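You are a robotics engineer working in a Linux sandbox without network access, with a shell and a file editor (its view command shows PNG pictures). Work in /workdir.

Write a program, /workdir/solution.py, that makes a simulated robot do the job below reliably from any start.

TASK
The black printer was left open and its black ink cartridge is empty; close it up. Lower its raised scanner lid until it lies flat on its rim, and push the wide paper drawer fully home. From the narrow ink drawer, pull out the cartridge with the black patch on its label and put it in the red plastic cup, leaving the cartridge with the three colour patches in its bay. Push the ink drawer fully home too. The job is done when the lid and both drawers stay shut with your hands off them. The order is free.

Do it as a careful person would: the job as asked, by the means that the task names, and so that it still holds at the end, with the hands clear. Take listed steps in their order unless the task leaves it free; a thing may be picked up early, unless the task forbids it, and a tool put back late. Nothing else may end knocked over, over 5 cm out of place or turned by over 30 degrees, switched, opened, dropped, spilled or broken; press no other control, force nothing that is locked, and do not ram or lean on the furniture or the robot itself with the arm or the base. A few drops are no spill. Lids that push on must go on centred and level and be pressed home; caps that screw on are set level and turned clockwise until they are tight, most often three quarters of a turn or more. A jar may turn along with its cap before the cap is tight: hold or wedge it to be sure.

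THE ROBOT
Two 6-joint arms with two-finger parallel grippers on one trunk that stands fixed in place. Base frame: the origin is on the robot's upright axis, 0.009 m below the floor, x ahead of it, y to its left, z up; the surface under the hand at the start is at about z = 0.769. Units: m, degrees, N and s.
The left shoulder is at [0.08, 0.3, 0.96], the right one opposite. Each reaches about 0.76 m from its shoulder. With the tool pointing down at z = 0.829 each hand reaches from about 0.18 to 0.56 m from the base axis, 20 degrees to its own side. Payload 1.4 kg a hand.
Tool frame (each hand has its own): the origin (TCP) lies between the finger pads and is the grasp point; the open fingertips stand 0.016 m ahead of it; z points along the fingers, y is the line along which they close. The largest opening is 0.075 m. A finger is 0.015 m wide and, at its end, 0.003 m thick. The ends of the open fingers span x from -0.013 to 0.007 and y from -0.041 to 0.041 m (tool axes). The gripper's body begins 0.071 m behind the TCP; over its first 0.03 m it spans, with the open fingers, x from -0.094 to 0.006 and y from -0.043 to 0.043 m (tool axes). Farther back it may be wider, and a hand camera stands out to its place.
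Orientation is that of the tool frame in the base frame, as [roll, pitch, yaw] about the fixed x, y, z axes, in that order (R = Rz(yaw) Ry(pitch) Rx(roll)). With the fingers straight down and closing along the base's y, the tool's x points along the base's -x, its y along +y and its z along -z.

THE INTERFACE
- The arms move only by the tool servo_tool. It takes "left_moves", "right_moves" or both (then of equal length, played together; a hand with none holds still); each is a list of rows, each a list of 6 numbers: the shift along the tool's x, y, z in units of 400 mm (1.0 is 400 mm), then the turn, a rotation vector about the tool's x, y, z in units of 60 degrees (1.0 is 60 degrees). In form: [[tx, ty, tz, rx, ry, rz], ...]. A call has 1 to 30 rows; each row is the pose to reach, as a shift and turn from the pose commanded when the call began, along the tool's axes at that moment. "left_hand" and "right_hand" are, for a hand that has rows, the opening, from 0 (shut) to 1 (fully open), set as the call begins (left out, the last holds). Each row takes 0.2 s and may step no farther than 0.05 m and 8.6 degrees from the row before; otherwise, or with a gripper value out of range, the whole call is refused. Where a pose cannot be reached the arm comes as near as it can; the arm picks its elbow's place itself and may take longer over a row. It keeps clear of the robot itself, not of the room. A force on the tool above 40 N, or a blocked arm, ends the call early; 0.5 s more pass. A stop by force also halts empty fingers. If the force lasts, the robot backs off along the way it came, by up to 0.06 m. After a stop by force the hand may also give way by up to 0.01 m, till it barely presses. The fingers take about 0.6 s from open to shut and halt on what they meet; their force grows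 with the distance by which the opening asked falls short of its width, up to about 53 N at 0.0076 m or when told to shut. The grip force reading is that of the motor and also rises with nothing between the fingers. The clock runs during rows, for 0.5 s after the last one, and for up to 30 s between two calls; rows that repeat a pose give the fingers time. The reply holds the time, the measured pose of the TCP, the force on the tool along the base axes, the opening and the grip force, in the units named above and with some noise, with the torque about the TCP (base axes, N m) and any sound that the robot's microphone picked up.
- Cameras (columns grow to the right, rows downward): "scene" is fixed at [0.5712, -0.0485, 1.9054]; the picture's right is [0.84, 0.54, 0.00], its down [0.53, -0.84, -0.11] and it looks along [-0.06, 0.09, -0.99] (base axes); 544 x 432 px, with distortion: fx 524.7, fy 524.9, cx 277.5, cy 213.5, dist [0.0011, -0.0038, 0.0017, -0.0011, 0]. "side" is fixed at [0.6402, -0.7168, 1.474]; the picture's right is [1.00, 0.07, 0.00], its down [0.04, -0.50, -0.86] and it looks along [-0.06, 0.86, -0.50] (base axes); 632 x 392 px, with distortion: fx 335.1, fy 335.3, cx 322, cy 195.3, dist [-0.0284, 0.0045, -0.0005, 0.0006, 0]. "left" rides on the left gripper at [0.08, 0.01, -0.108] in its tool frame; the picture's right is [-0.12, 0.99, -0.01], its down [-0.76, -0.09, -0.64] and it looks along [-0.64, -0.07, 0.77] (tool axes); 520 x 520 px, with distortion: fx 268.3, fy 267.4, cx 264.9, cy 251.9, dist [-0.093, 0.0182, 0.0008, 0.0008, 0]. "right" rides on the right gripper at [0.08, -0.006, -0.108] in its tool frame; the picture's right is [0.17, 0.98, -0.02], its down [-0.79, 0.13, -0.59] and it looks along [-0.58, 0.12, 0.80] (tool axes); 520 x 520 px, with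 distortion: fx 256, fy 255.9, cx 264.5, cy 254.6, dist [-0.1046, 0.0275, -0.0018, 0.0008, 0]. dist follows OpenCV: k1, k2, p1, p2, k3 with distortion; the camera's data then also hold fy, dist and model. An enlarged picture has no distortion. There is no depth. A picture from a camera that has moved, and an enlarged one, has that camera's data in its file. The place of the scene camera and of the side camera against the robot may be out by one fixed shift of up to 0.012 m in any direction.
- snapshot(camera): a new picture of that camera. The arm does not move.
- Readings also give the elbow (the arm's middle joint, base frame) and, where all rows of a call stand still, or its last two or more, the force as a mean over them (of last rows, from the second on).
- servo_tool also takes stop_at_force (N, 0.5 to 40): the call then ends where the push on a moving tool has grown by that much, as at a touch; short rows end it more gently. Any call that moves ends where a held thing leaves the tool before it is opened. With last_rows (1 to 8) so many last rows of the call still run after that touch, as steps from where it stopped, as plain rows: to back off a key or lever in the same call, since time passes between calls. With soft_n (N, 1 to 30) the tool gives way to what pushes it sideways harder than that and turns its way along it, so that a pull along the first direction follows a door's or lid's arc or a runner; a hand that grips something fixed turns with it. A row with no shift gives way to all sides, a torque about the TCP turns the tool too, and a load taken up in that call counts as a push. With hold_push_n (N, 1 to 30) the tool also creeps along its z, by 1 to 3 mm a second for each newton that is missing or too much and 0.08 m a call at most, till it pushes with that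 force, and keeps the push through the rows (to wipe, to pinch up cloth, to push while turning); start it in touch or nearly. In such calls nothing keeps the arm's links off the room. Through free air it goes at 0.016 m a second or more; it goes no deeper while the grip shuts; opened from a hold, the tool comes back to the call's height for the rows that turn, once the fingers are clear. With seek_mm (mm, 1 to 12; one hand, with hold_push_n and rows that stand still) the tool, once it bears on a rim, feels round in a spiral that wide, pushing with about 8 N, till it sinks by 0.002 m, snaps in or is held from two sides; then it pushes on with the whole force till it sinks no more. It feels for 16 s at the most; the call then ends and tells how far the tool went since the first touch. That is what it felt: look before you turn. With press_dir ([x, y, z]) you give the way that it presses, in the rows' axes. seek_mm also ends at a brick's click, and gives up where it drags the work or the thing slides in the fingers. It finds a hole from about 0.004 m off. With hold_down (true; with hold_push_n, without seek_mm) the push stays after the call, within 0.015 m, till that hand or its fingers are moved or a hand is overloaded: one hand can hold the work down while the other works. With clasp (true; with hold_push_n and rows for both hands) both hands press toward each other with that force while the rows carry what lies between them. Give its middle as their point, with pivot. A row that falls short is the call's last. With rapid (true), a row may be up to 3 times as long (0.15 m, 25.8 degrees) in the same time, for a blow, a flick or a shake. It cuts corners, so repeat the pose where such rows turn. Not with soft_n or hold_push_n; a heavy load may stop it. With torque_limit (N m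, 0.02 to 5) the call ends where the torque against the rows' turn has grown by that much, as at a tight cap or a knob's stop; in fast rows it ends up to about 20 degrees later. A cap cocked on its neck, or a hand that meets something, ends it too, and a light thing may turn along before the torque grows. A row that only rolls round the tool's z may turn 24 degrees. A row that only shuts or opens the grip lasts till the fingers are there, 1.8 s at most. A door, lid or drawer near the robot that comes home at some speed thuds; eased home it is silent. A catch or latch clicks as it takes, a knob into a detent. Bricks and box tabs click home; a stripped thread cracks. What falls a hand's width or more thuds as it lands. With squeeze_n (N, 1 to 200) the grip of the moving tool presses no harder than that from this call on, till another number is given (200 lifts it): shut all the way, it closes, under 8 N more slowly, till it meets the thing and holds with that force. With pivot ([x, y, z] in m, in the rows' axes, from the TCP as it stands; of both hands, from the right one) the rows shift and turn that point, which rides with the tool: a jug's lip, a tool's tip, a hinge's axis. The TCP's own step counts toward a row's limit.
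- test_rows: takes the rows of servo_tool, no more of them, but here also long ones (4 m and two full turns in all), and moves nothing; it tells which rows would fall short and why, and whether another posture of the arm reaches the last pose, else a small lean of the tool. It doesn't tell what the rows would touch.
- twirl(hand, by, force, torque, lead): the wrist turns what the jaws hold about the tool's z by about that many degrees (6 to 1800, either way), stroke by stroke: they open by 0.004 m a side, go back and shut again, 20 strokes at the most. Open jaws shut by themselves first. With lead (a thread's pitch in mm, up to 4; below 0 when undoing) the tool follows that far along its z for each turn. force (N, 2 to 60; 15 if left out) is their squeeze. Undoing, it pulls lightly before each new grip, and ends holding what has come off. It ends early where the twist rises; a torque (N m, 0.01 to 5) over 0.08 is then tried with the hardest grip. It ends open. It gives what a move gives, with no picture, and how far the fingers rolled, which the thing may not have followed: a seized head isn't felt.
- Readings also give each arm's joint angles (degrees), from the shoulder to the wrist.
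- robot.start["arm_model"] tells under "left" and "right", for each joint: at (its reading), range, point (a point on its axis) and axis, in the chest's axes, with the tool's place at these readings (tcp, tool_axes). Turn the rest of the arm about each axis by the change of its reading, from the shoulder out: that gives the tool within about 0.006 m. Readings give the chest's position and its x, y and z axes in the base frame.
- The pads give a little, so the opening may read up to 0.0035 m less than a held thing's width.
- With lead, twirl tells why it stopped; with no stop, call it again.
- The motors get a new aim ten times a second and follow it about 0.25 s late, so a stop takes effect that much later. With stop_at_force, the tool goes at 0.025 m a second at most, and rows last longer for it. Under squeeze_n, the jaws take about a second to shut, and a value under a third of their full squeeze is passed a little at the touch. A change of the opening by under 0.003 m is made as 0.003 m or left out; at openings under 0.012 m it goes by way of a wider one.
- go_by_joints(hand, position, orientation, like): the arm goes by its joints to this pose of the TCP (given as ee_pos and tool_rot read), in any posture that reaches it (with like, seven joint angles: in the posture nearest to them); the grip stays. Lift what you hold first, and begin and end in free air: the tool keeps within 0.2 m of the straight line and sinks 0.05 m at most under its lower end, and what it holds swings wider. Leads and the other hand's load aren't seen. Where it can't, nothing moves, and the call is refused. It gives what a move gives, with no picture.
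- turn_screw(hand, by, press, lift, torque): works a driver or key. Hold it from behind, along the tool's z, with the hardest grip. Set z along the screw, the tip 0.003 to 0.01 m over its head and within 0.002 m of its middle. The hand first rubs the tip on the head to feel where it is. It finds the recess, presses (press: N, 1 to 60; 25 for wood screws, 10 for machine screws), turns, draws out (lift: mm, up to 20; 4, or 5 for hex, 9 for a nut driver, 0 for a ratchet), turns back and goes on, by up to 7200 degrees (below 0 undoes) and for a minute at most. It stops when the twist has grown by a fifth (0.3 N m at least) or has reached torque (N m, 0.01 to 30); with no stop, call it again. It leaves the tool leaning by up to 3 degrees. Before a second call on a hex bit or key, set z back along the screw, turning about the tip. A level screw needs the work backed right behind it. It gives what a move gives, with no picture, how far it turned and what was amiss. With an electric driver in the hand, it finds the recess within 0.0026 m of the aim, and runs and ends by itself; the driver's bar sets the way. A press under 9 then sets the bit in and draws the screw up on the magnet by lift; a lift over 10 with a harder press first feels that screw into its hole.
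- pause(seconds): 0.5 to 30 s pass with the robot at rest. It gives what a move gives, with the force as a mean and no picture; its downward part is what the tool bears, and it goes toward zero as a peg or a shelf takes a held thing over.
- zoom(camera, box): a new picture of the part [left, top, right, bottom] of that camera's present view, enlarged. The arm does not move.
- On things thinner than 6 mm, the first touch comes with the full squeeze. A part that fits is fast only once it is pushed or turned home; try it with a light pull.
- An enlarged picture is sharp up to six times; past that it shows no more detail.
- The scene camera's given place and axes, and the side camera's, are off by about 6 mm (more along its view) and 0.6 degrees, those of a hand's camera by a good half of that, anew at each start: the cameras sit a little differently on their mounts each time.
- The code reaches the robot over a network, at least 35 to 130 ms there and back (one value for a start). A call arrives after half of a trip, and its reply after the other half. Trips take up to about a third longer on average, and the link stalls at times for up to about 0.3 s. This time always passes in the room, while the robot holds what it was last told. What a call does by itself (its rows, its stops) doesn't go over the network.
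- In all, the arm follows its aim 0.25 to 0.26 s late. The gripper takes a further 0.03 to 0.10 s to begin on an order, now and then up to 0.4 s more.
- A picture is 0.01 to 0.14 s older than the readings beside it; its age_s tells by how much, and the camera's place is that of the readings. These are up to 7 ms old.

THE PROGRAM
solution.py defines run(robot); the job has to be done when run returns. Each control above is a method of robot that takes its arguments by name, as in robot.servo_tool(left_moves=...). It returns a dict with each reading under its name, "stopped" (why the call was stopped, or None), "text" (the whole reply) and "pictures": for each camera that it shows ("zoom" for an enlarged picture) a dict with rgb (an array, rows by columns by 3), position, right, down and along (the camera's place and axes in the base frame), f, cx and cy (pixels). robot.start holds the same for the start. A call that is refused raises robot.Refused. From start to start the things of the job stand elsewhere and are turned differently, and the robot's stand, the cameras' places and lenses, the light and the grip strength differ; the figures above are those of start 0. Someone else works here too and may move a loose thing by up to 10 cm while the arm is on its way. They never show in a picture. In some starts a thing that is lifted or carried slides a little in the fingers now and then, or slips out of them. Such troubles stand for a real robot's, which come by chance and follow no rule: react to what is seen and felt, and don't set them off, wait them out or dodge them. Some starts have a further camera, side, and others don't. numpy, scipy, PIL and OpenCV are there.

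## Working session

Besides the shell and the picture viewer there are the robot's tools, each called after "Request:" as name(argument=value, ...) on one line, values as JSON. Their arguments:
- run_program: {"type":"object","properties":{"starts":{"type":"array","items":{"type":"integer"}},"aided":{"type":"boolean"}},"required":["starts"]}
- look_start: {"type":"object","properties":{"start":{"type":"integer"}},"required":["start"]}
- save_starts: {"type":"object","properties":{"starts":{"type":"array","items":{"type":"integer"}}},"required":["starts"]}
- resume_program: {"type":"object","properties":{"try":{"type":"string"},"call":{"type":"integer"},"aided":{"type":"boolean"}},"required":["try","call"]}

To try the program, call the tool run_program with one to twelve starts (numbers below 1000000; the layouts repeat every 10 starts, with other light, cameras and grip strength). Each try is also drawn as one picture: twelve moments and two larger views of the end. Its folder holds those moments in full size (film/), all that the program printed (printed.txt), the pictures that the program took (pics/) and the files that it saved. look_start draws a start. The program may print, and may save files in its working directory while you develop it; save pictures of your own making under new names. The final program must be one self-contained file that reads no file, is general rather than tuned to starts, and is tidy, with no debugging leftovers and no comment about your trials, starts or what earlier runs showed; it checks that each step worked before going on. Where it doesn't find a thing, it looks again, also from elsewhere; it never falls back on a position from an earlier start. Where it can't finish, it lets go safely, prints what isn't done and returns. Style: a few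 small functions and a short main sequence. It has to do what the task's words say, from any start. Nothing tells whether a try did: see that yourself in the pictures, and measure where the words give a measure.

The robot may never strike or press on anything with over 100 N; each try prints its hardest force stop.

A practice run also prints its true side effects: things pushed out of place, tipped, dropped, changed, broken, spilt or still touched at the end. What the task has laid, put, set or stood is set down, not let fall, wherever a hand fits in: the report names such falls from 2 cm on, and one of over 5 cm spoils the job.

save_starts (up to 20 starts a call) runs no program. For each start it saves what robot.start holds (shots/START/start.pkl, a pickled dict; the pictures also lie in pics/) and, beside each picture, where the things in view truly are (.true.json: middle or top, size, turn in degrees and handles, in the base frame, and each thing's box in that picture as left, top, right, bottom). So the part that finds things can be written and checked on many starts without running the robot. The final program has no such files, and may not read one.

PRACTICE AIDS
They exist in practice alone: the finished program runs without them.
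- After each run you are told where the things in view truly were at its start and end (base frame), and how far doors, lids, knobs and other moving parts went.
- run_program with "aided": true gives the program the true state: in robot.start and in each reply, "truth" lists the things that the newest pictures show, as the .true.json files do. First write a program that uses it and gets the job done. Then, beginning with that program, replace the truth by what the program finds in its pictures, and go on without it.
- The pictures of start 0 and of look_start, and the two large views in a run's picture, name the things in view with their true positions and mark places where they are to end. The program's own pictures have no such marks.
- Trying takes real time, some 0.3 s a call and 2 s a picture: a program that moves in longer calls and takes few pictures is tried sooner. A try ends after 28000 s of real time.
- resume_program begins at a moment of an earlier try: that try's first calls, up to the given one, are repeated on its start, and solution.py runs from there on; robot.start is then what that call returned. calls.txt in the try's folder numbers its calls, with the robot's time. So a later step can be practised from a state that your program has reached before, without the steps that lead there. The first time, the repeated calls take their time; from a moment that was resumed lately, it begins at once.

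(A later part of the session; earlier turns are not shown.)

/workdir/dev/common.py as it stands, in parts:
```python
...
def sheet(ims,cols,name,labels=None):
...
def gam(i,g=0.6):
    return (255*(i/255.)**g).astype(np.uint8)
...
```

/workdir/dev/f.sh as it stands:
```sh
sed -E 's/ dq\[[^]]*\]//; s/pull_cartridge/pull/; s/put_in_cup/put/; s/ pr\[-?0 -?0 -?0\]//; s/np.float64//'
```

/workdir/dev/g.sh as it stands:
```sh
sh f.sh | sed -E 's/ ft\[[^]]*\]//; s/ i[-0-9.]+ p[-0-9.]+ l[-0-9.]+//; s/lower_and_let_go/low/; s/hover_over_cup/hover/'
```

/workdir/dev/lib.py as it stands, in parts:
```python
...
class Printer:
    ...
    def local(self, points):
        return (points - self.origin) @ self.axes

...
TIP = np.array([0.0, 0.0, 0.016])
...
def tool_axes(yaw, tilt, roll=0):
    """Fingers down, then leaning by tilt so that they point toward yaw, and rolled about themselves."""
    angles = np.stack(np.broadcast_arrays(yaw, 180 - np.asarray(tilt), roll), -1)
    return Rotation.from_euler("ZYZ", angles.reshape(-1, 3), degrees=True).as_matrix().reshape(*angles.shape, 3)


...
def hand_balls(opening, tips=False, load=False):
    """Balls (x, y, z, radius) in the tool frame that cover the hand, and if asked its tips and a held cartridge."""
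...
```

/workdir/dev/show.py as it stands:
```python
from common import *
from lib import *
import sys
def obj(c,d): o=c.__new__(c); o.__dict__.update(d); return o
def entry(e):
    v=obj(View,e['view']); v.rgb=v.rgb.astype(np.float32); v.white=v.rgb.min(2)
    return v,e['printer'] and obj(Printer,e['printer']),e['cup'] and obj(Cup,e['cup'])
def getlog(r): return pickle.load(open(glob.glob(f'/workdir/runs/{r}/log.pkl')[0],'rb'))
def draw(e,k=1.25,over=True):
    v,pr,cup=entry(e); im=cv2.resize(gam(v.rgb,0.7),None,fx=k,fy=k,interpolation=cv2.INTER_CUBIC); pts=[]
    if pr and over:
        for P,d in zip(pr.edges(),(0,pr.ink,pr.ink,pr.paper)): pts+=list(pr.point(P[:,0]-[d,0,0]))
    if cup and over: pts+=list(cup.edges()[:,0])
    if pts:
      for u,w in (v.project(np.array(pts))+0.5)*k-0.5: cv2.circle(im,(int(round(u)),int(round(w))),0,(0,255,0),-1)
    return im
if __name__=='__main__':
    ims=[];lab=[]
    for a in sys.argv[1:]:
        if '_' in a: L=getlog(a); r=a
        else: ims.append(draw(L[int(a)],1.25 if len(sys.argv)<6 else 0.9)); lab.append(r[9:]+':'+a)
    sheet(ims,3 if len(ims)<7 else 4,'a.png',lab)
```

Request:
run_program(starts=[12,35,27], aided=true)

```text
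start 12: the program ran to its end; ended at 312 s after 182 calls; force stops 0; side effects: red cup was pushed out of place; picture: runs/024_start12/film.png
truly, at the start (base frame, m): printer scanner lid middle [0.759, 0.171, 0.983], turned to 30.0 degrees (shut 0.0, open 70.0); printer paper drawer middle [0.638, 0.182, 0.775], slid to 0.08 (shut 0.0, open 0.29); black ink cartridge middle [0.525, 0.051, 0.808], turned -96.0 degrees; plastic cup middle [0.33, -0.215, 0.799], turned -56.0 degrees; printer ink drawer middle [0.527, 0.035, 0.797], slid to 0.0933 (shut 0.0, open 0.1); printer copy key middle [0.565, 0.274, 0.872], slid to -0.0 (shut 0.0, open 0.003); printer power key middle [0.568, 0.302, 0.872], slid to -0.0 (shut 0.0, open 0.003); printer photo key middle [0.562, 0.246, 0.872], slid to -0.0 (shut 0.0, open 0.003); printer scan key middle [0.56, 0.218, 0.872], slid to -0.0 (shut 0.0, open 0.003); printer test page key middle [0.557, 0.19, 0.872], slid to -0.0 (shut 0.0, open 0.003); printer head clean key middle [0.554, 0.162, 0.872], slid to -0.0 (shut 0.0, open 0.003); power adapter middle [0.35, 0.451, 0.707], turned -124.0 degrees; perforated monitor riser middle [0.673, -0.303, 0.821], turned -103.0 degrees; stack of copy paper middle [0.646, 0.182, 0.779], turned -96.0 degrees; colour ink cartridge middle [0.522, 0.021, 0.808], turned -96.0 degrees; statement envelope middle [0.7, -0.339, 0.766], turned -53.0 degrees
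truly, at the end (base frame, m): printer scanner lid middle [0.744, 0.146, 0.901], turned to -0.0 degrees (shut 0.0, open 70.0); printer paper drawer middle [0.646, 0.154, 0.775], slid to 0.0799 (shut 0.0, open 0.29); black ink cartridge middle [0.374, -0.179, 0.776], turned 41.0 degrees; plastic cup middle [0.316, -0.226, 0.799], turned -104.0 degrees; printer ink drawer middle [0.532, 0.005, 0.797], slid to 0.0999 (shut 0.0, open 0.1); printer power key middle [0.573, 0.271, 0.872], slid to -0.0 (shut 0.0, open 0.003); printer copy key middle [0.571, 0.243, 0.872], slid to -0.0 (shut 0.0, open 0.003); printer photo key middle [0.568, 0.215, 0.872], slid to -0.0 (shut 0.0, open 0.003); printer scan key middle [0.566, 0.188, 0.872], slid to -0.0 (shut 0.0, open 0.003); printer test page key middle [0.564, 0.16, 0.872], slid to -0.0 (shut 0.0, open 0.003)
truly, parts that move: printer scanner lid turns from 0 (shut) to 70 (open) degrees: 30 at the start, -0 to 30 on the way, -0 at the end; printer paper drawer slides from 0 (shut) to 290 (open) mm: 80 at the start, 79.9 to 80 on the way, 79.9 at the end; printer ink drawer slides from 0 (shut) to 100 (open) mm: 93.3 at the start, 93 to 100 on the way, 99.9 at the end; printer copy key slides from 0 (shut) to 3 (open) mm: -0 at the start, -0 to -0 on the way, -0 at the end; printer power key slides from 0 (shut) to 3 (open) mm: -0 at the start, -0 to -0 on the way, -0 at the end; printer photo key slides from 0 (shut) to 3 (open) mm: -0 at the start, -0 to -0 on the way, -0 at the end; printer scan key slides from 0 (shut) to 3 (open) mm: -0 at the start, -0 to -0 on the way, -0 at the end; printer test page key slides from 0 (shut) to 3 (open) mm: -0 at the start, -0 to -0 on the way, -0 at the end
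move cartridge - the cartridge is not between the fingers
move cartridge - the left arm was stopped: stopped in row 16 (left hand): the held thing left the tool; the commanded pose is now the measured one
move cartridge - the cartridge is not between the fingers
move cartridge - no hand gets at the fallen cartridge
move cartridge - no hand gets at the fallen cartridge
shut paper - it did not click home
shut paper - it did not click home
shut paper - it did not click home
Not done: black cartridge in the cup, ink drawer shut, paper drawer shut

start 35: the program ran to its end; ended at 265 s after 170 calls; force stops 1, the hardest at 40 N; side effects: none; picture: runs/024_start35/film.png
truly, at the start (base frame, m): printer scanner lid middle [0.397, 0.694, 0.999], turned to 35.5 degrees (shut 0.0, open 70.0); printer paper drawer middle [0.313, 0.594, 0.778], slid to 0.08 (shut 0.0, open 0.29); black ink cartridge middle [0.352, 0.421, 0.811], turned 140.0 degrees; plastic cup middle [0.371, 0.232, 0.803], turned -121.0 degrees; printer ink drawer middle [0.367, 0.415, 0.8], slid to 0.1 (shut 0.0, open 0.1); colour ink cartridge middle [0.376, 0.401, 0.811], turned -40.0 degrees; printer head clean key middle [0.282, 0.514, 0.875], slid to -0.0 (shut 0.0, open 0.003); printer test page key middle [0.261, 0.532, 0.875], slid to -0.0 (shut 0.0, open 0.003); printer scan key middle [0.239, 0.55, 0.875], slid to -0.0 (shut 0.0, open 0.003); printer photo key middle [0.218, 0.568, 0.875], slid to -0.0 (shut 0.0, open 0.003); stack of copy paper middle [0.319, 0.6, 0.782], turned -40.0 degrees; printer copy key middle [0.197, 0.586, 0.875], slid to -0.0 (shut 0.0, open 0.003); printer output tray middle [0.354, 0.642, 0.803], slid to 0.0 (shut 0.0, open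 0.15); desk pencil drawer middle [0.656, 0.119, 0.698], slid to 0.0 (shut 0.0, open 0.28); printer power key middle [0.175, 0.604, 0.875], slid to -0.0 (shut 0.0, open 0.003); printer middle [0.369, 0.66, 0.832], turned -40.0 degrees
truly, at the end (base frame, m): printer scanner lid middle [0.382, 0.676, 0.905], turned to -0.0 degrees (shut 0.0, open 70.0); printer paper drawer middle [0.37, 0.662, 0.778], slid to 0.0 (shut 0.0, open 0.29); black ink cartridge middle [0.372, 0.235, 0.819], turned 57.0 degrees; plastic cup middle [0.369, 0.23, 0.803], turned -122.0 degrees; printer ink drawer middle [0.432, 0.496, 0.8], slid to 0.0 (shut 0.0, open 0.1); printer head clean key middle [0.283, 0.522, 0.875], slid to -0.0 (shut 0.0, open 0.003); printer test page key middle [0.263, 0.541, 0.875], slid to -0.0 (shut 0.0, open 0.003); printer scan key middle [0.242, 0.559, 0.875], slid to -0.0 (shut 0.0, open 0.003); printer photo key middle [0.221, 0.578, 0.875], slid to -0.0 (shut 0.0, open 0.003); printer copy key middle [0.2, 0.596, 0.875], slid to -0.0 (shut 0.0, open 0.003); printer power key middle [0.179, 0.615, 0.875], slid to -0.0 (shut 0.0, open 0.003); colour ink cartridge middle [0.441, 0.482, 0.811], turned -42.0 degrees
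truly, parts that move: printer scanner lid turns from 0 (shut) to 70 (open) degrees: 35.5 at the start, -0 to 35.5 on the way, -0 at the end; printer paper drawer slides from 0 (shut) to 290 (open) mm: 80 at the start, -0 to 80 on the way, 0 at the end; printer ink drawer slides from 0 (shut) to 100 (open) mm: 100 at the start, -0 to 100 on the way, 0 at the end; printer head clean key slides from 0 (shut) to 3 (open) mm: -0 at the start, -0 to -0 on the way, -0 at the end; printer test page key slides from 0 (shut) to 3 (open) mm: -0 at the start, -0 to -0 on the way, -0 at the end; printer scan key slides from 0 (shut) to 3 (open) mm: -0 at the start, -0 to -0 on the way, -0 at the end; printer photo key slides from 0 (shut) to 3 (open) mm: -0 at the start, -0 to -0 on the way, -0 at the end; printer copy key slides from 0 (shut) to 3 (open) mm: -0 at the start, -0 to -0 on the way, -0 at the end
move cartridge - the cartridge is not between the fingers
shut paper - the left arm was stopped: stopped in row 2 (left hand): the force on the tool passed its limit at 40 N (the readings are from after the stop); the commanded pose is now the measured one
The printer is closed up and the cartridge is in the cup.

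start 27: the program ran to its end; ended at 260 s after 167 calls; force stops 0; side effects: none; picture: runs/024_start27/film.png
truly, at the start (base frame, m): printer scanner lid middle [0.766, 0.2, 0.99], turned to 32.3 degrees (shut 0.0, open 70.0); printer paper drawer middle [0.641, 0.194, 0.777], slid to 0.08 (shut 0.0, open 0.29); black ink cartridge middle [0.549, 0.047, 0.81], turned -87.0 degrees; plastic cup middle [0.51, -0.16, 0.801], turned 95.0 degrees; printer ink drawer middle [0.554, 0.032, 0.799], slid to 0.0925 (shut 0.0, open 0.1); printer power key middle [0.554, 0.301, 0.874], slid to -0.0 (shut 0.0, open 0.003); printer copy key middle [0.555, 0.273, 0.874], slid to -0.0 (shut 0.0, open 0.003); printer photo key middle [0.557, 0.245, 0.874], slid to -0.0 (shut 0.0, open 0.003); printer scan key middle [0.558, 0.218, 0.874], slid to -0.0 (shut 0.0, open 0.003); printer test page key middle [0.559, 0.19, 0.874], slid to -0.0 (shut 0.0, open 0.003); printer head clean key middle [0.561, 0.162, 0.874], slid to -0.0 (shut 0.0, open 0.003); power adapter middle [0.336, 0.444, 0.687], turned -176.0 degrees; stack of copy paper middle [0.649, 0.194, 0.781], turned -87.0 degrees; black tape roll middle [0.468, 0.524, 0.69], turned -176.0 degrees; colour ink cartridge middle [0.55, 0.017, 0.81], turned -87.0 degrees; printer output tray middle [0.704, 0.197, 0.802], slid to 0.0 (shut 0.0, open 0.15)
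truly, at the end (base frame, m): printer scanner lid middle [0.74, 0.199, 0.903], turned to -0.0 degrees (shut 0.0, open 70.0); printer paper drawer middle [0.721, 0.198, 0.777], slid to 0.0 (shut 0.0, open 0.29); black ink cartridge middle [0.541, 0.046, 0.822], turned -88.0 degrees; plastic cup middle [0.51, -0.16, 0.801], turned 95.0 degrees; printer ink drawer middle [0.546, 0.032, 0.799], slid to 0.1 (shut 0.0, open 0.1); printer power key middle [0.554, 0.301, 0.874], slid to -0.0 (shut 0.0, open 0.003); printer copy key middle [0.555, 0.273, 0.874], slid to -0.0 (shut 0.0, open 0.003); printer photo key middle [0.557, 0.245, 0.874], slid to -0.0 (shut 0.0, open 0.003); printer scan key middle [0.558, 0.218, 0.874], slid to -0.0 (shut 0.0, open 0.003); printer test page key middle [0.559, 0.19, 0.874], slid to -0.0 (shut 0.0, open 0.003); printer head clean key middle [0.561, 0.162, 0.874], slid to -0.0 (shut 0.0, open 0.003)
truly, parts that move: printer scanner lid turns from 0 (shut) to 70 (open) degrees: 32.3 at the start, -0 to 32.3 on the way, -0 at the end; printer paper drawer slides from 0 (shut) to 290 (open) mm: 80 at the start, -0 to 80 on the way, 0 at the end; printer ink drawer slides from 0 (shut) to 100 (open) mm: 92.5 at the start, 92.4 to 100 on the way, 100 at the end; printer power key slides from 0 (shut) to 3 (open) mm: -0 at the start, -0 to -0 on the way, -0 at the end; printer copy key slides from 0 (shut) to 3 (open) mm: -0 at the start, -0 to -0 on the way, -0 at the end; printer photo key slides from 0 (shut) to 3 (open) mm: -0 at the start, -0 to -0 on the way, -0 at the end; printer scan key slides from 0 (shut) to 3 (open) mm: -0 at the start, -0 to -0 on the way, -0 at the end; printer test page key slides from 0 (shut) to 3 (open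) mm: -0 at the start, -0 to -0 on the way, -0 at the end
move cartridge - the left arm was stopped: stopped in row 3 (left hand): the held thing left the tool; the commanded pose is now the measured one
move cartridge - the fingers do not get down beside the cartridge
move cartridge - the fingers do not get down beside the cartridge
move cartridge - the fingers do not get down beside the cartridge
move cartridge - the fingers do not get down beside the cartridge
Not done: black cartridge in the cup, ink drawer shut
```

```bash
cd /workdir/dev && echo == 27; awk '/straddle/{f=1} f{print}' ../runs/024_start27/out.txt | grep -v "view\|plan " | sh f.sh | sed -E 's/ p[-0-9.]+ l[-0-9.]+//; s/ cup\[[^]]*\]//' | cut -c1-140 | head -42; echo == 35;  grep -B14 -A8 "STOP" ../runs/024_start35/out.txt | grep -v "view" | sh f.sh | sed -E 's/ c\[[^]]*\] t[0-9]+ cup\[[^]]*\]//' | cut -c1-150
```

```text
== 27
29 l straddle/travel tip[-76.0 -142.6 146.4] err[-0.0 -1.0 0.9] op28.9 ft[-1 1 1]
  fit [91.9 79.3] [0.94 0.97 1.00 1.00]
  learn surprise [2.1 2.4 -1.1] [0.6 -0.2 -0.0] offs [0.4 0.1 -0.1 1.4 1.1 0.1] shift [8 -3 -9]
31 l straddle/slide tip[-56.1 -139.3 113.3] err[-0.7 1.3 -1.2] op28.9 ft[-3 3 0]
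  fit [91.6 79.1] [1.00 0.91 1.00 1.00]
  learn surprise [-0.6 -1.0 -0.0] [0.3 -0.6 -0.3] offs [0.3 0.2 -0.3 1.4 1.2 0.0] shift [8 -3 -9]
33 l straddle/slide tip[-56.3 -139.4 82.4] err[-1.1 1.2 -1.1] op28.9 ft[-0 -1 2]
34 l straddle/slide tip[-52.2 -139.2 71.1] err[-1.6 1.4 -2.4] op28.9 ft[-4 4 1]
39 l straddle/slide tip[-46.0 -141.2 65.5] err[0.6 -1.1 1.0] op28.9 ft[-4 2 1]
40 l straddle/slide tip[-43.1 -139.1 55.6] err[-0.5 -0.3 0.1] op28.9 ft[-4 2 1] | i92.4 c[-39 -142 43] t0
41 l pull tip[-42.7 -140.9 56.2] err[-0.2 -2.1 0.7] op21.3 ft[-3 1 3] | i92.4 c[-39 -141 43] t1
42 l pull/slide tip[-45.6 -143.2 58.1] err[-3.0 -1.6 -9.4] op21.3 ft[1 -0 -5] | i94.7 c[-42 -141 43] t2
43 l pull/slide tip[-49.4 -143.1 60.3] err[-6.9 -1.5 -17.2] op21.3 ft[2 -1 -7] | i98.9 c[-46 -141 45] t2
44 l pull/slide tip[-50.4 -142.8 68.4] err[-7.8 -1.2 -19.1] op21.3 ft[2 -1 -7] | i100.0 c[-47 -142 53] t3
   STOP stopped in row 3 (left hand): the held thing left the tool; the commanded pose is now the measured one ["left joints allow a turn ab
46 l back_off tip[-44.0 -145.7 98.6] err[-0.0 -0.2 -0.5] op8.1 ft[1 1 -0] | i100.0 c[-47 -142 54] t2
47 l back_off/slide tip[-91.7 -145.2 133.3] err[-0.6 -0.1 -2.3] op8.1 ft[4 -2 -0]
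48 l park/travel tip[-323.7 121.6 339.0] err[-1.2 0.3 2.6] op8.1 ft[1 -3 5]
  fit [99.9 79.5] [1.00 0.86 0.92 1.00]
  bay True
50 r straddle/travel tip[-69.0 -142.2 151.8] err[7.0 -0.6 6.3] op28.9 ft[-3 -4 -0]
  fit [100.4 78.9] [1.00 0.86 1.00 1.00]
  learn surprise [4.7 -1.0 1.7] [0.8 0.6 1.2] offs [-0.0 0.0 -0.2 -0.1 -1.4 -1.0] shift [4 -1 -13]
52 r straddle/slide tip[-49.5 -144.4 115.3] err[7.0 -3.8 4.8] op28.9 ft[-0 1 2]
  fit [100.6 79.0] [0.97 0.86 1.00 1.00]
  learn surprise [-0.2 2.1 0.7] [0.8 0.6 1.4] offs [0.3 -0.3 -0.4 0.5 -1.3 -0.8] shift [6 -1 -16]
54 r straddle/slide tip[-49.4 -142.8 89.3] err[7.3 -2.2 5.8] op28.9 ft[0 1 2]
58 r straddle/slide tip[-45.4 -142.9 79.1] err[7.3 -2.3 5.6] op28.9 ft[-5 -3 -0]
64 r straddle/slide tip[-41.7 -143.4 71.6] err[7.5 -3.3 7.1] op28.9 ft[-5 -5 1]
65 r back_off tip[-41.1 -145.3 74.3] err[0.6 -1.8 2.7] op28.9 ft[-5 -3 -1]
66 r back_off/slide tip[-80.8 -149.4 115.4] err[6.4 -4.1 2.6] op28.9 ft[5 4 -1] | i100.0 c[-48 -143 55] t4
67 r park/travel tip[-353.7 -477.1 332.2] err[0.5 -1.1 2.5] op28.9 ft[1 0 2]
  fit [100.0 79.5] [1.00 0.95 0.92 1.00]
  bay True
69 r straddle/travel tip[-69.5 -142.9 150.4] err[6.5 -1.3 4.9] op28.9 ft[-3 -4 -0]
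  fit [100.4 79.0] [1.00 0.86 1.00 1.00]
  learn surprise [0.6 -1.8 -0.7] [0.4 0.4 0.6] offs [0.2 -0.1 -0.2 -0.0 -1.1 -0.9] shift [6 -4 -14]
71 r straddle/slide tip[-48.1 -143.6 117.4] err[8.3 -3.0 6.9] op28.9 ft[-5 -3 1]
  fit [100.6 79.0] [0.89 0.86 1.00 1.00]
  learn surprise [-0.6 1.8 0.9] [0.6 0.5 1.1] offs [0.4 -0.3 -0.3 0.4 -1.1 -0.8] shift [7 -3 -15]
73 r straddle/slide tip[-49.8 -144.3 89.1] err[6.9 -3.7 5.6] op28.9 ft[-4 -2 2]
77 r straddle/slide tip[-43.3 -142.3 83.4] err[9.4 -1.7 9.9] op28.9 ft[-4 -2 2]
== 35
106 l press_home tip[-28.2 99.5 13.8] err[-6.4 -1.9 -2.2] op0.0 F5.3 ft[-12 -2 1] | i0.0 p11.5 l35.1
107 l press_home tip[-27.8 99.4 14.1] err[-6.6 -2.0 -1.9] op0.0 F6.9 ft[-14 -1 2]
108 l press_home tip[-26.8 99.7 14.3] err[-6.0 -1.7 -1.7] op0.0 F8.5 ft[-14 -1 1] | i0.0 p11.3 l35.1
109 l press_home tip[-21.8 101.8 14.5] err[-1.9 0.4 -1.5] op0.0 F10.1 ft[-13 2 -3] | i0.0 p9.9 l35.1 pr[1 4 0]
110 l press_home tip[-15.8 104.4 14.5] err[-1.1 3.0 -1.5] op0.0 F10.5 ft[-14 -1 -0] | i0.0 p8.5 l35.1 pr[2 7 0]
111 l press_home tip[-14.7 104.0 14.5] err[-5.8 2.6 -1.5] op0.0 F10.8 ft[-20 -2 0] | i0.0 p8.4 l35.1 pr[2 9 0]
112 l press_home tip[-14.3 103.7 14.6] err[-6.6 2.3 -1.4] op0.0 F12.3 ft[-22 -1 1]
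113 l press_home tip[-14.0 103.7 15.1] err[-6.7 2.3 -0.9] op0.0 F14.0 ft[-24 -1 -0]
114 l press_home tip[-13.7 103.7 15.2] err[-6.6 2.3 -0.8] op0.0 F15.7 ft[-26 -1 2] | i0.0 p8.4 l35.0 pr[2 9 0]
115 l press_home tip[-13.4 103.6 15.4] err[-6.7 2.1 -0.6] op0.0 F17.4 ft[-28 -2 1]
116 l press_home tip[-13.0 103.5 15.3] err[-6.6 2.0 -0.7] op0.0 F19.1 ft[-30 -1 -0]
117 l press_home tip[-12.8 103.0 15.7] err[-6.8 1.6 -0.3] op0.0 F20.7 ft[-32 -2 -1]
118 l press_home tip[-12.5 103.0 15.9] err[-6.7 1.6 -0.1] op0.0 F22.5 ft[-32 -2 -1]
119 l press_home tip[-11.7 102.9 16.1] err[-6.2 1.5 0.1] op0.0 F24.2 ft[-36 -2 1] | i0.0 p8.3 l35.0 pr[2 9 0]
   STOP stopped in row 2 (left hand): the force on the tool passed its limit at 40 N (the readings are from after the stop); the commanded pose is now
121 l back_off tip[-17.1 101.0 11.2] err[3.7 2.3 1.7] op7.9 ft[-2 1 0] | i0.0 p5.3 l35.0 pr[2 9 0]
122 l back_off/slide tip[-45.5 125.9 61.4] err[6.5 4.4 5.9] op8.0 ft[1 -0 -2]
  plan route 0.12 [24.52 5.44 4.05 7.72 21.93 3.39]
123 l park/travel tip[-210.2 -143.7 336.0] err[-4.8 2.6 -0.7] op8.0 ft[2 2 -4]
  cup ('[-183.0 -277.4 0.0]', (1.062))
  plan plan_push 0.73 [-0.10 18.22 48.30 116.65 2.07 -22.04 9.73]
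  plan plan_push 0.75 [0.10 -29.50 42.56 -133.82 -0.99 -1.88 3.73]
```

```bash
cd /workdir/dev && awk '/fallen/{f=1} f{print}' ../runs/024_start12/out.txt | grep -v "view\|plan_release\|  cup\|  fit" | sh f.sh | sed -E 's/ l[-0-9.]+ / /; s/ op[-0-9.]+ F/ F/' | cut -c1-165 | head -52
```

```text
  fallen [-205.1 -159.3 -0.0] 174 [0.052 0.046 0.022] {'yaw': -171.0, 'tilt': 90}
59 l pick_up/travel tip[-194.6 -159.1 97.5] err[-1.6 0.3 0.5] op69.9 ft[-6 3 -1]
60 l pick_up tip[-193.5 -160.8 9.7] err[-0.4 -1.4 2.7] op69.9 ft[-0 1 3] | i93.7 p80.0 c[-205 -159 11] t90 cup[-208 -425 34]
61 l pick_up tip[-193.0 -160.4 9.8] err[0.4 0.4 0.1] op53.6 ft[0 2 -1]
62 l pick_up tip[-201.1 -155.1 41.9] err[-8.1 4.3 -55.1] op53.6 ft[-4 4 -23] | i100.0 p80.0 c[-205 -159 11] t90 cup[-208 -425 34] pr[5 3 0]
  plan route 0.02 [0.99 -2.91 -4.72 -0.61 1.74 -2.73]
   STOP stopped in row 16 (left hand): the held thing left the tool; the commanded pose is now the measured one ["left joints allow a turn about the tool's z of: [13
64 l back_off tip[-129.9 -318.5 142.2] err[0.1 0.0 0.0] op0.0 ft[0 -0 1] | i99.9 p79.9 c[-168 -385 11] t90 cup[-221 -438 34] pr[-7 -40 0]
65 l back_off/slide tip[-129.5 -317.3 195.8] err[0.4 1.2 -6.4] op0.0 ft[-3 2 -3]
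66 l park/travel tip[-348.7 81.4 346.0] err[-0.4 1.2 0.4] op0.0 ft[1 -2 2]
70 l hover_over_cup/travel tip[-221.4 -444.6 148.0] err[-0.1 -0.5 0.6] op0.0 ft[-3 4 1]
71 l back_off tip[-221.9 -444.8 148.0] err[-0.5 -0.1 -0.0] op8.1 ft[-1 2 -1]
72 l back_off/slide tip[-224.9 -390.1 172.1] err[-0.2 0.3 -1.1] op8.1 ft[3 -3 -0]
73 l park/travel tip[-349.9 81.7 344.9] err[-1.6 1.5 -0.7] op8.1 ft[0 2 -1]
  bay False
  filled False
  fallen [-32.2 -212.9 -0.0] 0 [0.052 0.022 0.046] {'yaw': 41.0, 'tilt': 90}
  bay False
  filled False
  fallen [-32.2 -212.9 -0.0] 0 [0.052 0.022 0.046] {'yaw': 41.0, 'tilt': 90}
  plan plan_push 0.66 [-0.10 -0.61 61.61 -83.78 -6.09 0.66 1.57]
  plan plan_push 0.57 [0.10 0.89 58.66 -89.64 -4.02 -6.56 2.77]
  plan plan_push 0.64 [-0.10 0.32 65.31 -88.20 -8.07 -7.38 2.96]
  plan plan_push 3.88 [0.09 32.80 74.08 94.55 11.98 -7.74 -0.86]
83 l shut/travel tip[-112.3 96.2 13.6] err[-2.3 -1.7 -2.4] op0.0 ft[1 -0 2]
85 l press_home tip[-101.6 98.1 16.0] err[2.1 0.2 0.0] F0.1 ft[-3 0 2]
86 l press_home tip[-93.2 97.9 15.4] err[1.4 -0.0 -0.6] F0.0 ft[-3 0 2]
87 l press_home tip[-83.6 98.6 17.2] err[2.6 0.7 1.2] F0.0 ft[-2 -0 2]
88 l press_home tip[-75.3 98.6 15.6] err[1.3 0.7 -0.4] F0.0 ft[-3 0 1]
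89 l press_home tip[-56.7 97.4 15.6] err[0.6 -0.5 -0.4] F0.0 ft[-3 -0 3]
90 l press_home tip[-38.1 97.8 16.0] err[0.6 -0.1 0.0] F0.0 ft[-3 1 2]
91 l press_home tip[-29.7 98.3 16.1] err[1.5 0.4 0.1] F0.0 ft[-3 1 2]
92 l press_home tip[-21.1 99.1 16.6] err[1.6 1.2 0.6] F0.0 ft[-2 0 2]
93 l press_home tip[-14.8 98.3 14.0] err[-0.7 0.3 -2.0] F0.0 ft[-4 -0 2]
94 l press_home tip[-14.6 96.1 6.2] err[-6.9 -1.8 -9.8] F0.1 ft[-6 0 2]
95 l press_home tip[-14.4 95.3 5.5] err[-6.7 -2.6 -10.5] F1.6 ft[-7 -0 2]
96 l press_home tip[-14.3 95.0 4.8] err[-7.0 -3.0 -11.2] F3.0 ft[-6 -1 1]
97 l press_home tip[-14.0 95.2 4.5] err[-6.7 -2.7 -11.5] F4.4 ft[-8 -1 3]
98 l press_home tip[-13.8 95.2 4.7] err[-6.8 -2.7 -11.3] F5.8 ft[-9 -1 2]
99 l press_home tip[-13.4 94.0 5.0] err[-6.6 -3.9 -11.0] F7.3 ft[-9 0 -1]
100 l press_home tip[-12.9 93.4 4.4] err[-6.4 -4.5 -11.6] F8.6 ft[-10 1 -0] | i99.9 p79.9 c[-168 -385 11] t90 cup[-221 -438 34] pr[-7 -40 0]
101 l press_home tip[-12.6 93.2 4.0] err[-6.8 -4.7 -12.0] F10.0 ft[-14 -0 3]
102 l press_home tip[-12.6 92.9 4.3] err[-7.0 -5.0 -11.7] F11.4 ft[-14 -2 2]
103 l press_home tip[-12.4 92.5 4.6] err[-6.8 -5.4 -11.4] F12.8 ft[-15 -1 1]
104 l press_home tip[-8.8 92.3 7.9] err[-3.4 -5.7 -8.1] F14.2 ft[-14 -0 1] | i99.9 p79.9 c[-168 -385 11] t90 cup[-221 -438 34] pr[-5 -38 0]
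105 l press_home tip[8.7 97.7 25.6] err[10.5 -0.2 9.6] F14.9 ft[-13 -0 1] | i99.9 p79.9 c[-168 -385 11] t90 cup[-221 -438 34] pr[7 -30 0]
106 l shut tip[-27.2 97.1 13.8] err[-0.9 -0.8 -2.2] op0.0 ft[3 -0 -3] | i99.9 p79.9 c[-168 -385 11] t90 cup[-221 -438 34] pr[7 -30 0]
107 l back_off tip[-28.0 96.2 13.0] err[-0.7 -0.9 -0.8] op8.1 ft[-0 -0 4]
108 l back_off/slide tip[-79.1 95.6 44.3] err[-0.7 -0.9 -1.2] op8.1 ft[2 -0 -3]
109 l park/travel tip[-347.3 81.9 347.3] err[1.0 1.7 1.8] op8.1 ft[0 -1 -2]
  plan plan_push 0.66 [-0.10 -0.61 61.61 -83.78 -6.09 0.66 1.57]
  plan plan_push 0.57 [0.10 0.89 58.66 -89.64 -4.02 -6.56 2.77]
```

```bash
cd /workdir/dev && ls ../runs/024_start12/film ../runs/024_start35/film | tr '\n' ' '; ls ../runs/024_start12/pics | sed -n '1,400p' | grep -E "^0(5[89]|6[0-3])" | tr '\n' ' '; grep -E "^ *(59|6[0-3])\b" ../runs/024_start12/calls.txt | cut -c1-100;  grep -E "^ *(110|119)\b" ../runs/024_start35/calls.txt | cut -c1-100; grep -B28 -m1 "^106 l" ../runs/024_start35/out.txt | grep -v view | sh f.sh | sed -E 's/ c\[[^]]*\] t[0-9]+ cup\[[^]]*\]//' | cut -c1-130 | tail -17
```

```text
../runs/024_start12/film: 00_0s.png 01_14s.png 02_41s.png 03_64s.png 04_94s.png 05_107s.png 06_143s.png 07_146s.png 08_173s.png 09_212s.png 10_261s.png 11_312s.png  ../runs/024_start35/film: 00_0s.png 01_14s.png 02_32s.png 03_54s.png 04_70s.png 05_92s.png 06_108s.png 07_128s.png 08_161s.png 09_192s.png 10_223s.png 11_265s.png 59 100.6 s servo_tool
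60 105.0 s servo_tool
61 106.9 s servo_tool
62 110.3 s servo_tool
63 116.5 s servo_tool
110 169.4 s servo_tool
119 178.5 s servo_tool
  cup ('[-182.7 -277.3 0.0]', (1.068))
  plan plan_push 0.76 [-0.10 20.54 49.74 116.36 15.10 -17.24 12.17]
  plan plan_push 0.75 [0.10 -29.50 42.56 -133.82 -0.99 -1.88 3.73]
  plan route 0.26 [-11.57 -45.00 -7.59 36.22 -44.63 27.99]
93 l shut/travel tip[-110.3 98.4 14.9] err[-1.2 -3.0 -1.1] op0.0 ft[1 -0 1]
95 l press_home tip[-100.6 103.0 15.3] err[1.4 1.6 -0.7] op0.0 F0.0 ft[-1 -2 2]
96 l press_home tip[-96.3 100.3 13.4] err[-2.7 -1.1 -2.6] op0.0 F0.0 ft[-2 -3 2] | i0.0 p78.1 l35.3
97 l press_home tip[-91.8 100.2 13.6] err[-2.6 -1.2 -2.4] op0.0 F0.7 ft[-3 -0 1] | i0.0 p73.9 l35.3
98 l press_home tip[-86.7 100.0 13.6] err[-1.9 -1.4 -2.4] op0.0 F1.4 ft[-3 -2 0] | i0.0 p69.0 l35.2
99 l press_home tip[-80.8 100.1 14.4] err[-1.1 -1.3 -1.6] op0.0 F1.9 ft[-3 -1 1] | i0.0 p63.1 l35.2
100 l press_home tip[-62.2 100.3 15.3] err[0.6 -1.2 -0.7] op0.0 F2.2 ft[-3 -3 2] | i0.0 p44.6 l35.2
101 l press_home tip[-44.3 100.1 15.6] err[-0.0 -1.3 -0.4] op0.0 F2.1 ft[-5 -1 2] | i0.0 p26.9 l35.2
102 l press_home tip[-37.2 100.8 15.3] err[0.1 -0.6 -0.7] op0.0 F2.1 ft[-3 -2 2] | i0.0 p19.7 l35.2
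103 l press_home tip[-30.8 101.0 14.6] err[-0.6 -0.4 -1.4] op0.0 F2.1 ft[-4 -2 2] | i0.0 p13.2 l35.2
104 l press_home tip[-28.9 100.3 13.7] err[-5.2 -1.1 -2.3] op0.0 F2.2 ft[-8 -1 3] | i0.0 p11.7 l35.2
105 l press_home tip[-28.8 99.7 13.6] err[-6.9 -1.7 -2.4] op0.0 F3.5 ft[-10 -1 1] | i0.0 p11.5 l35.2
106 l press_home tip[-28.2 99.5 13.8] err[-6.4 -1.9 -2.2] op0.0 F5.3 ft[-12 -2 1] | i0.0 p11.5 l35.1
```

```bash
cd /workdir/dev && python3 - <<'EOF'
from common import *
ims=[gam(np.array(Image.open('/workdir/runs/'+f).convert('RGB')),0.55) for f in ('024_start12/film/05_107s.png','024_start35/film/08_161s.png')]
print([i.shape for i in ims])
sheet([cv2.resize(i,None,fx=760/i.shape[1],fy=760/i.shape[1],interpolation=cv2.INTER_CUBIC) for i in ims],2,'a.png')
EOF
```

```text
[(400, 640, 3), (400, 640, 3)]
```

View /workdir/tmp/a.png

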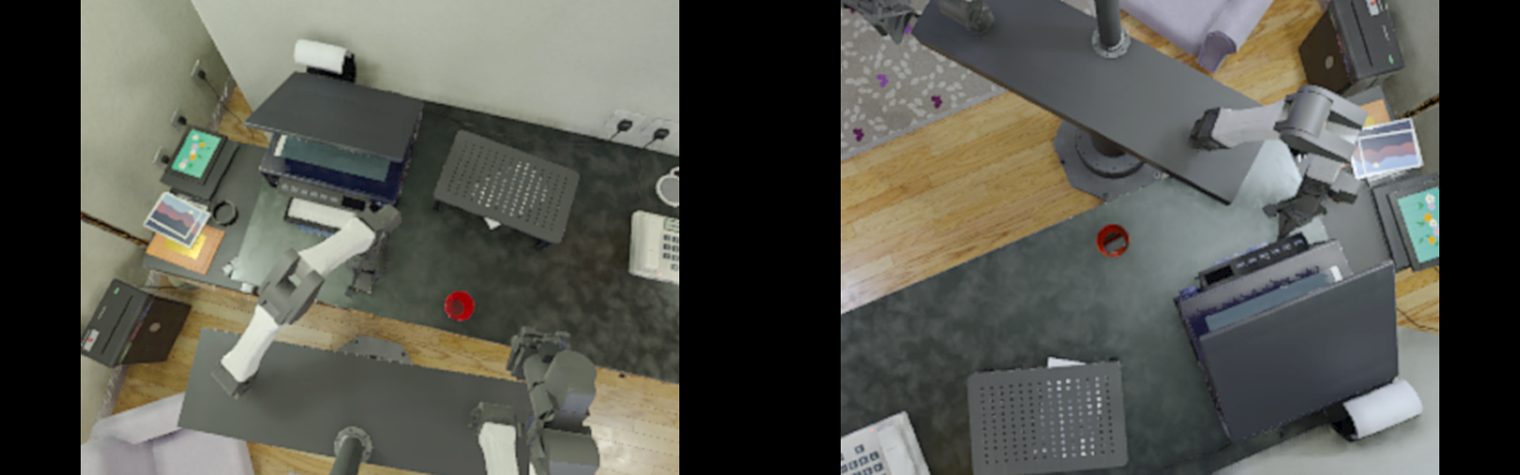

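```bash
cd /workdir/dev && cat > t31.py <<'EOF'
from show import *
B=hand_balls(0,tips=True)
ax=tool_axes(-29.6,42.3,-133.3); tip=np.array((-0.0289,0.1003,0.0137))
P=tip+(B[:,:3]-TIP)@ax.T
for b,p in zip(B,P):
    if p[0]+b[3]>-0.06: print((b*1e3).round(),(p*1e3).round())
L=getlog('024_start35'); T=L[-1]['T']
tp=obj(Printer,L[-1]['printer'])
for k in ('printer output tray','printer paper drawer'): print(k,tp.local(np.array(T[k]['centre'])),tp.local(np.array(T[k].get('handles'))),T[k]['now'])
print([(i,e['who'],e['cam']) for i,e in enumerate(L) if e['who'] in('sight_printer',)])
ims=[]
for e in [e for e in L if e['who']=='sight_printer'][:2]:
    ims.append(cv2.resize(gam(e['view']['rgb'],0.45)[::-1,::-1],None,fx=1.45,fy=1.45,interpolation=cv2.INTER_CUBIC))
sheet(ims,2,'a.png')
EOF
python3 t31.py; grep -h "plan_push" ../runs/02[01]_*/out.txt | grep -E "\[-?0.(09|10) " | awk '$3<1' | cut -c17- | head -40 | paste - -
```

```text
[-83. -34. -88.  12.] [-69. 219.  69.]
[-44. -34. -88.  12.] [-66. 185.  87.]
[ -5. -34. -88.  12.] [-63. 151. 105.]
[-22.  -7.  -6.   0.] [-38. 129.  23.]
[-22.   7.  -6.   0.] [-49. 125.  16.]
[-11.  -7.  -6.   0.] [-37. 120.  28.]
[-11.   7.  -6.   0.] [-48. 115.  22.]
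[ 7. -7. -6.  0.] [-36. 104.  37.]
[ 7.  7. -6.  0.] [-47.  99.  30.]
[-30.  -9. -14.   0.] [-42. 140.  26.]
[-30.   9. -14.   0.] [-56. 134.  18.]
[-15.  -9. -14.   0.] [-41. 126.  33.]
[-15.   9. -14.   0.] [-55. 121.  25.]
[  7.  -9. -14.   0.] [-39. 107.  43.]
[  7.   9. -14.   0.] [-53. 101.  35.]
[-43. -15. -29.   0.] [-47. 158.  35.]
[-22. -15. -29.   0.] [-45. 139.  44.]
[  7. -15. -29.   0.] [-42. 114.  58.]
[-60. -21. -44.   0.] [-52. 180.  41.]
[-30. -21. -44.   0.] [-49. 154.  55.]
[  7. -21. -44.   0.] [-46. 121.  72.]
[-80. -24. -56.   0.] [-58. 203.  42.]
[-40. -24. -56.   0.] [-55. 167.  60.]
[  7. -24. -56.   0.] [-51. 126.  82.]
[  7. -24. -66.   0.] [-57. 129.  89.]
[-3. -3. 16.  0.] [-27. 104.  14.]
[-3.  3. 16.  0.] [-32. 102.  11.]
[-2. -3. 16.  0.] [-27. 103.  14.]
[-2.  3. 16.  0.] [-31. 101.  12.]
[ 7. -3. 16.  0.] [-26.  95.  18.]
[ 7.  3. 16.  0.] [-31.  93.  15.]
[-13.  -5.   5.   0.] [-32. 117.  18.]
[-13.   5.   5.   0.] [-40. 114.  13.]
[-6. -5.  5.  0.] [-32. 111.  21.]
[-6.  5.  5.  0.] [-40. 108.  16.]
[ 7. -5.  5.  0.] [-31.  99.  27.]
[7. 5. 5. 0.] [-39.  96.  23.]
printer output tray [0.1201 0.004  0.0409] [[-0.0089  0.0056  0.0469]] 0.0
printer paper drawer [0.1378 0.0033 0.0159] [[-0.0251  0.0062  0.0199]] 0.0
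[(8, 'sight_printer', 'left'), (9, 'sight_printer', 'left'), (10, 'sight_printer', 'left'), (11, 'sight_printer', 'left'), (12, 'sight_printer', 'left')]
 0.54 [-0.10 0.04 58.38 89.14 3.88 0.26 6.30]	 0.57 [0.09 -1.38 58.11 87.61 -2.82 -7.63 -0.45]
 0.56 [-0.09 2.30 59.06 -90.07 -6.48 -0.13 -6.04]	 0.55 [-0.09 -2.12 57.84 87.36 1.40 -0.68 5.92]
 0.57 [0.10 1.39 57.84 -87.93 -8.85 -7.15 -5.03]	 0.57 [-0.09 5.22 59.39 -87.82 8.66 -3.62 -1.08]
 0.57 [-0.09 -7.44 61.19 88.97 -6.00 -9.93 -0.88]	 0.57 [0.09 -1.60 55.97 87.13 4.49 -2.41 7.10]
 0.55 [-0.09 -0.56 56.74 -91.26 0.57 -9.67 2.98]	 0.66 [0.10 16.81 62.80 -83.53 -5.02 -2.60 -6.13]
 0.55 [-0.10 -0.60 58.29 88.78 4.89 -1.69 10.05]	 0.57 [0.10 -2.90 57.30 84.99 1.19 -6.55 -1.49]
 0.59 [-0.10 6.43 60.12 -88.08 6.92 -0.93 2.57]	 0.54 [-0.10 -1.39 57.65 87.68 3.72 -4.02 -2.69]
 0.59 [0.10 -0.96 59.38 -89.34 -0.32 -1.30 4.36]	 0.56 [-0.09 4.73 59.19 -87.69 -6.55 -3.15 4.66]
 0.80 [-0.10 30.09 38.83 140.00 14.41 -19.17 9.17]	 0.62 [0.10 -5.09 55.49 -97.74 -6.33 -12.43 -1.69]
 0.19 [-0.09 -6.07 15.32 1.47 -0.04 21.22 -5.46]	 0.54 [-0.09 0.29 58.30 -89.34 -5.69 -2.16 0.65]
 0.72 [0.09 1.17 71.05 73.19 6.40 -11.97 -6.58]	 0.83 [-0.10 44.97 69.79 -93.01 18.68 -8.58 5.18]
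 0.55 [-0.10 0.70 58.13 90.39 7.43 -3.55 -2.84]	 0.57 [0.09 -2.63 57.53 83.90 0.20 -1.61 7.07]
 0.59 [-0.10 8.56 61.76 -88.94 -0.18 -4.36 2.80]	 0.54 [-0.10 0.70 58.13 90.39 7.43 -3.55 -2.84]
 0.58 [0.10 2.12 57.44 -86.54 -4.51 -4.07 -4.41]	 0.55 [-0.10 1.35 57.64 -88.02 -1.98 -10.04 -1.03]
 0.73 [-0.10 17.42 49.14 114.96 1.52 -17.14 14.93]	 0.75 [0.10 -29.50 42.56 -133.82 -0.99 -1.88 3.73]
```

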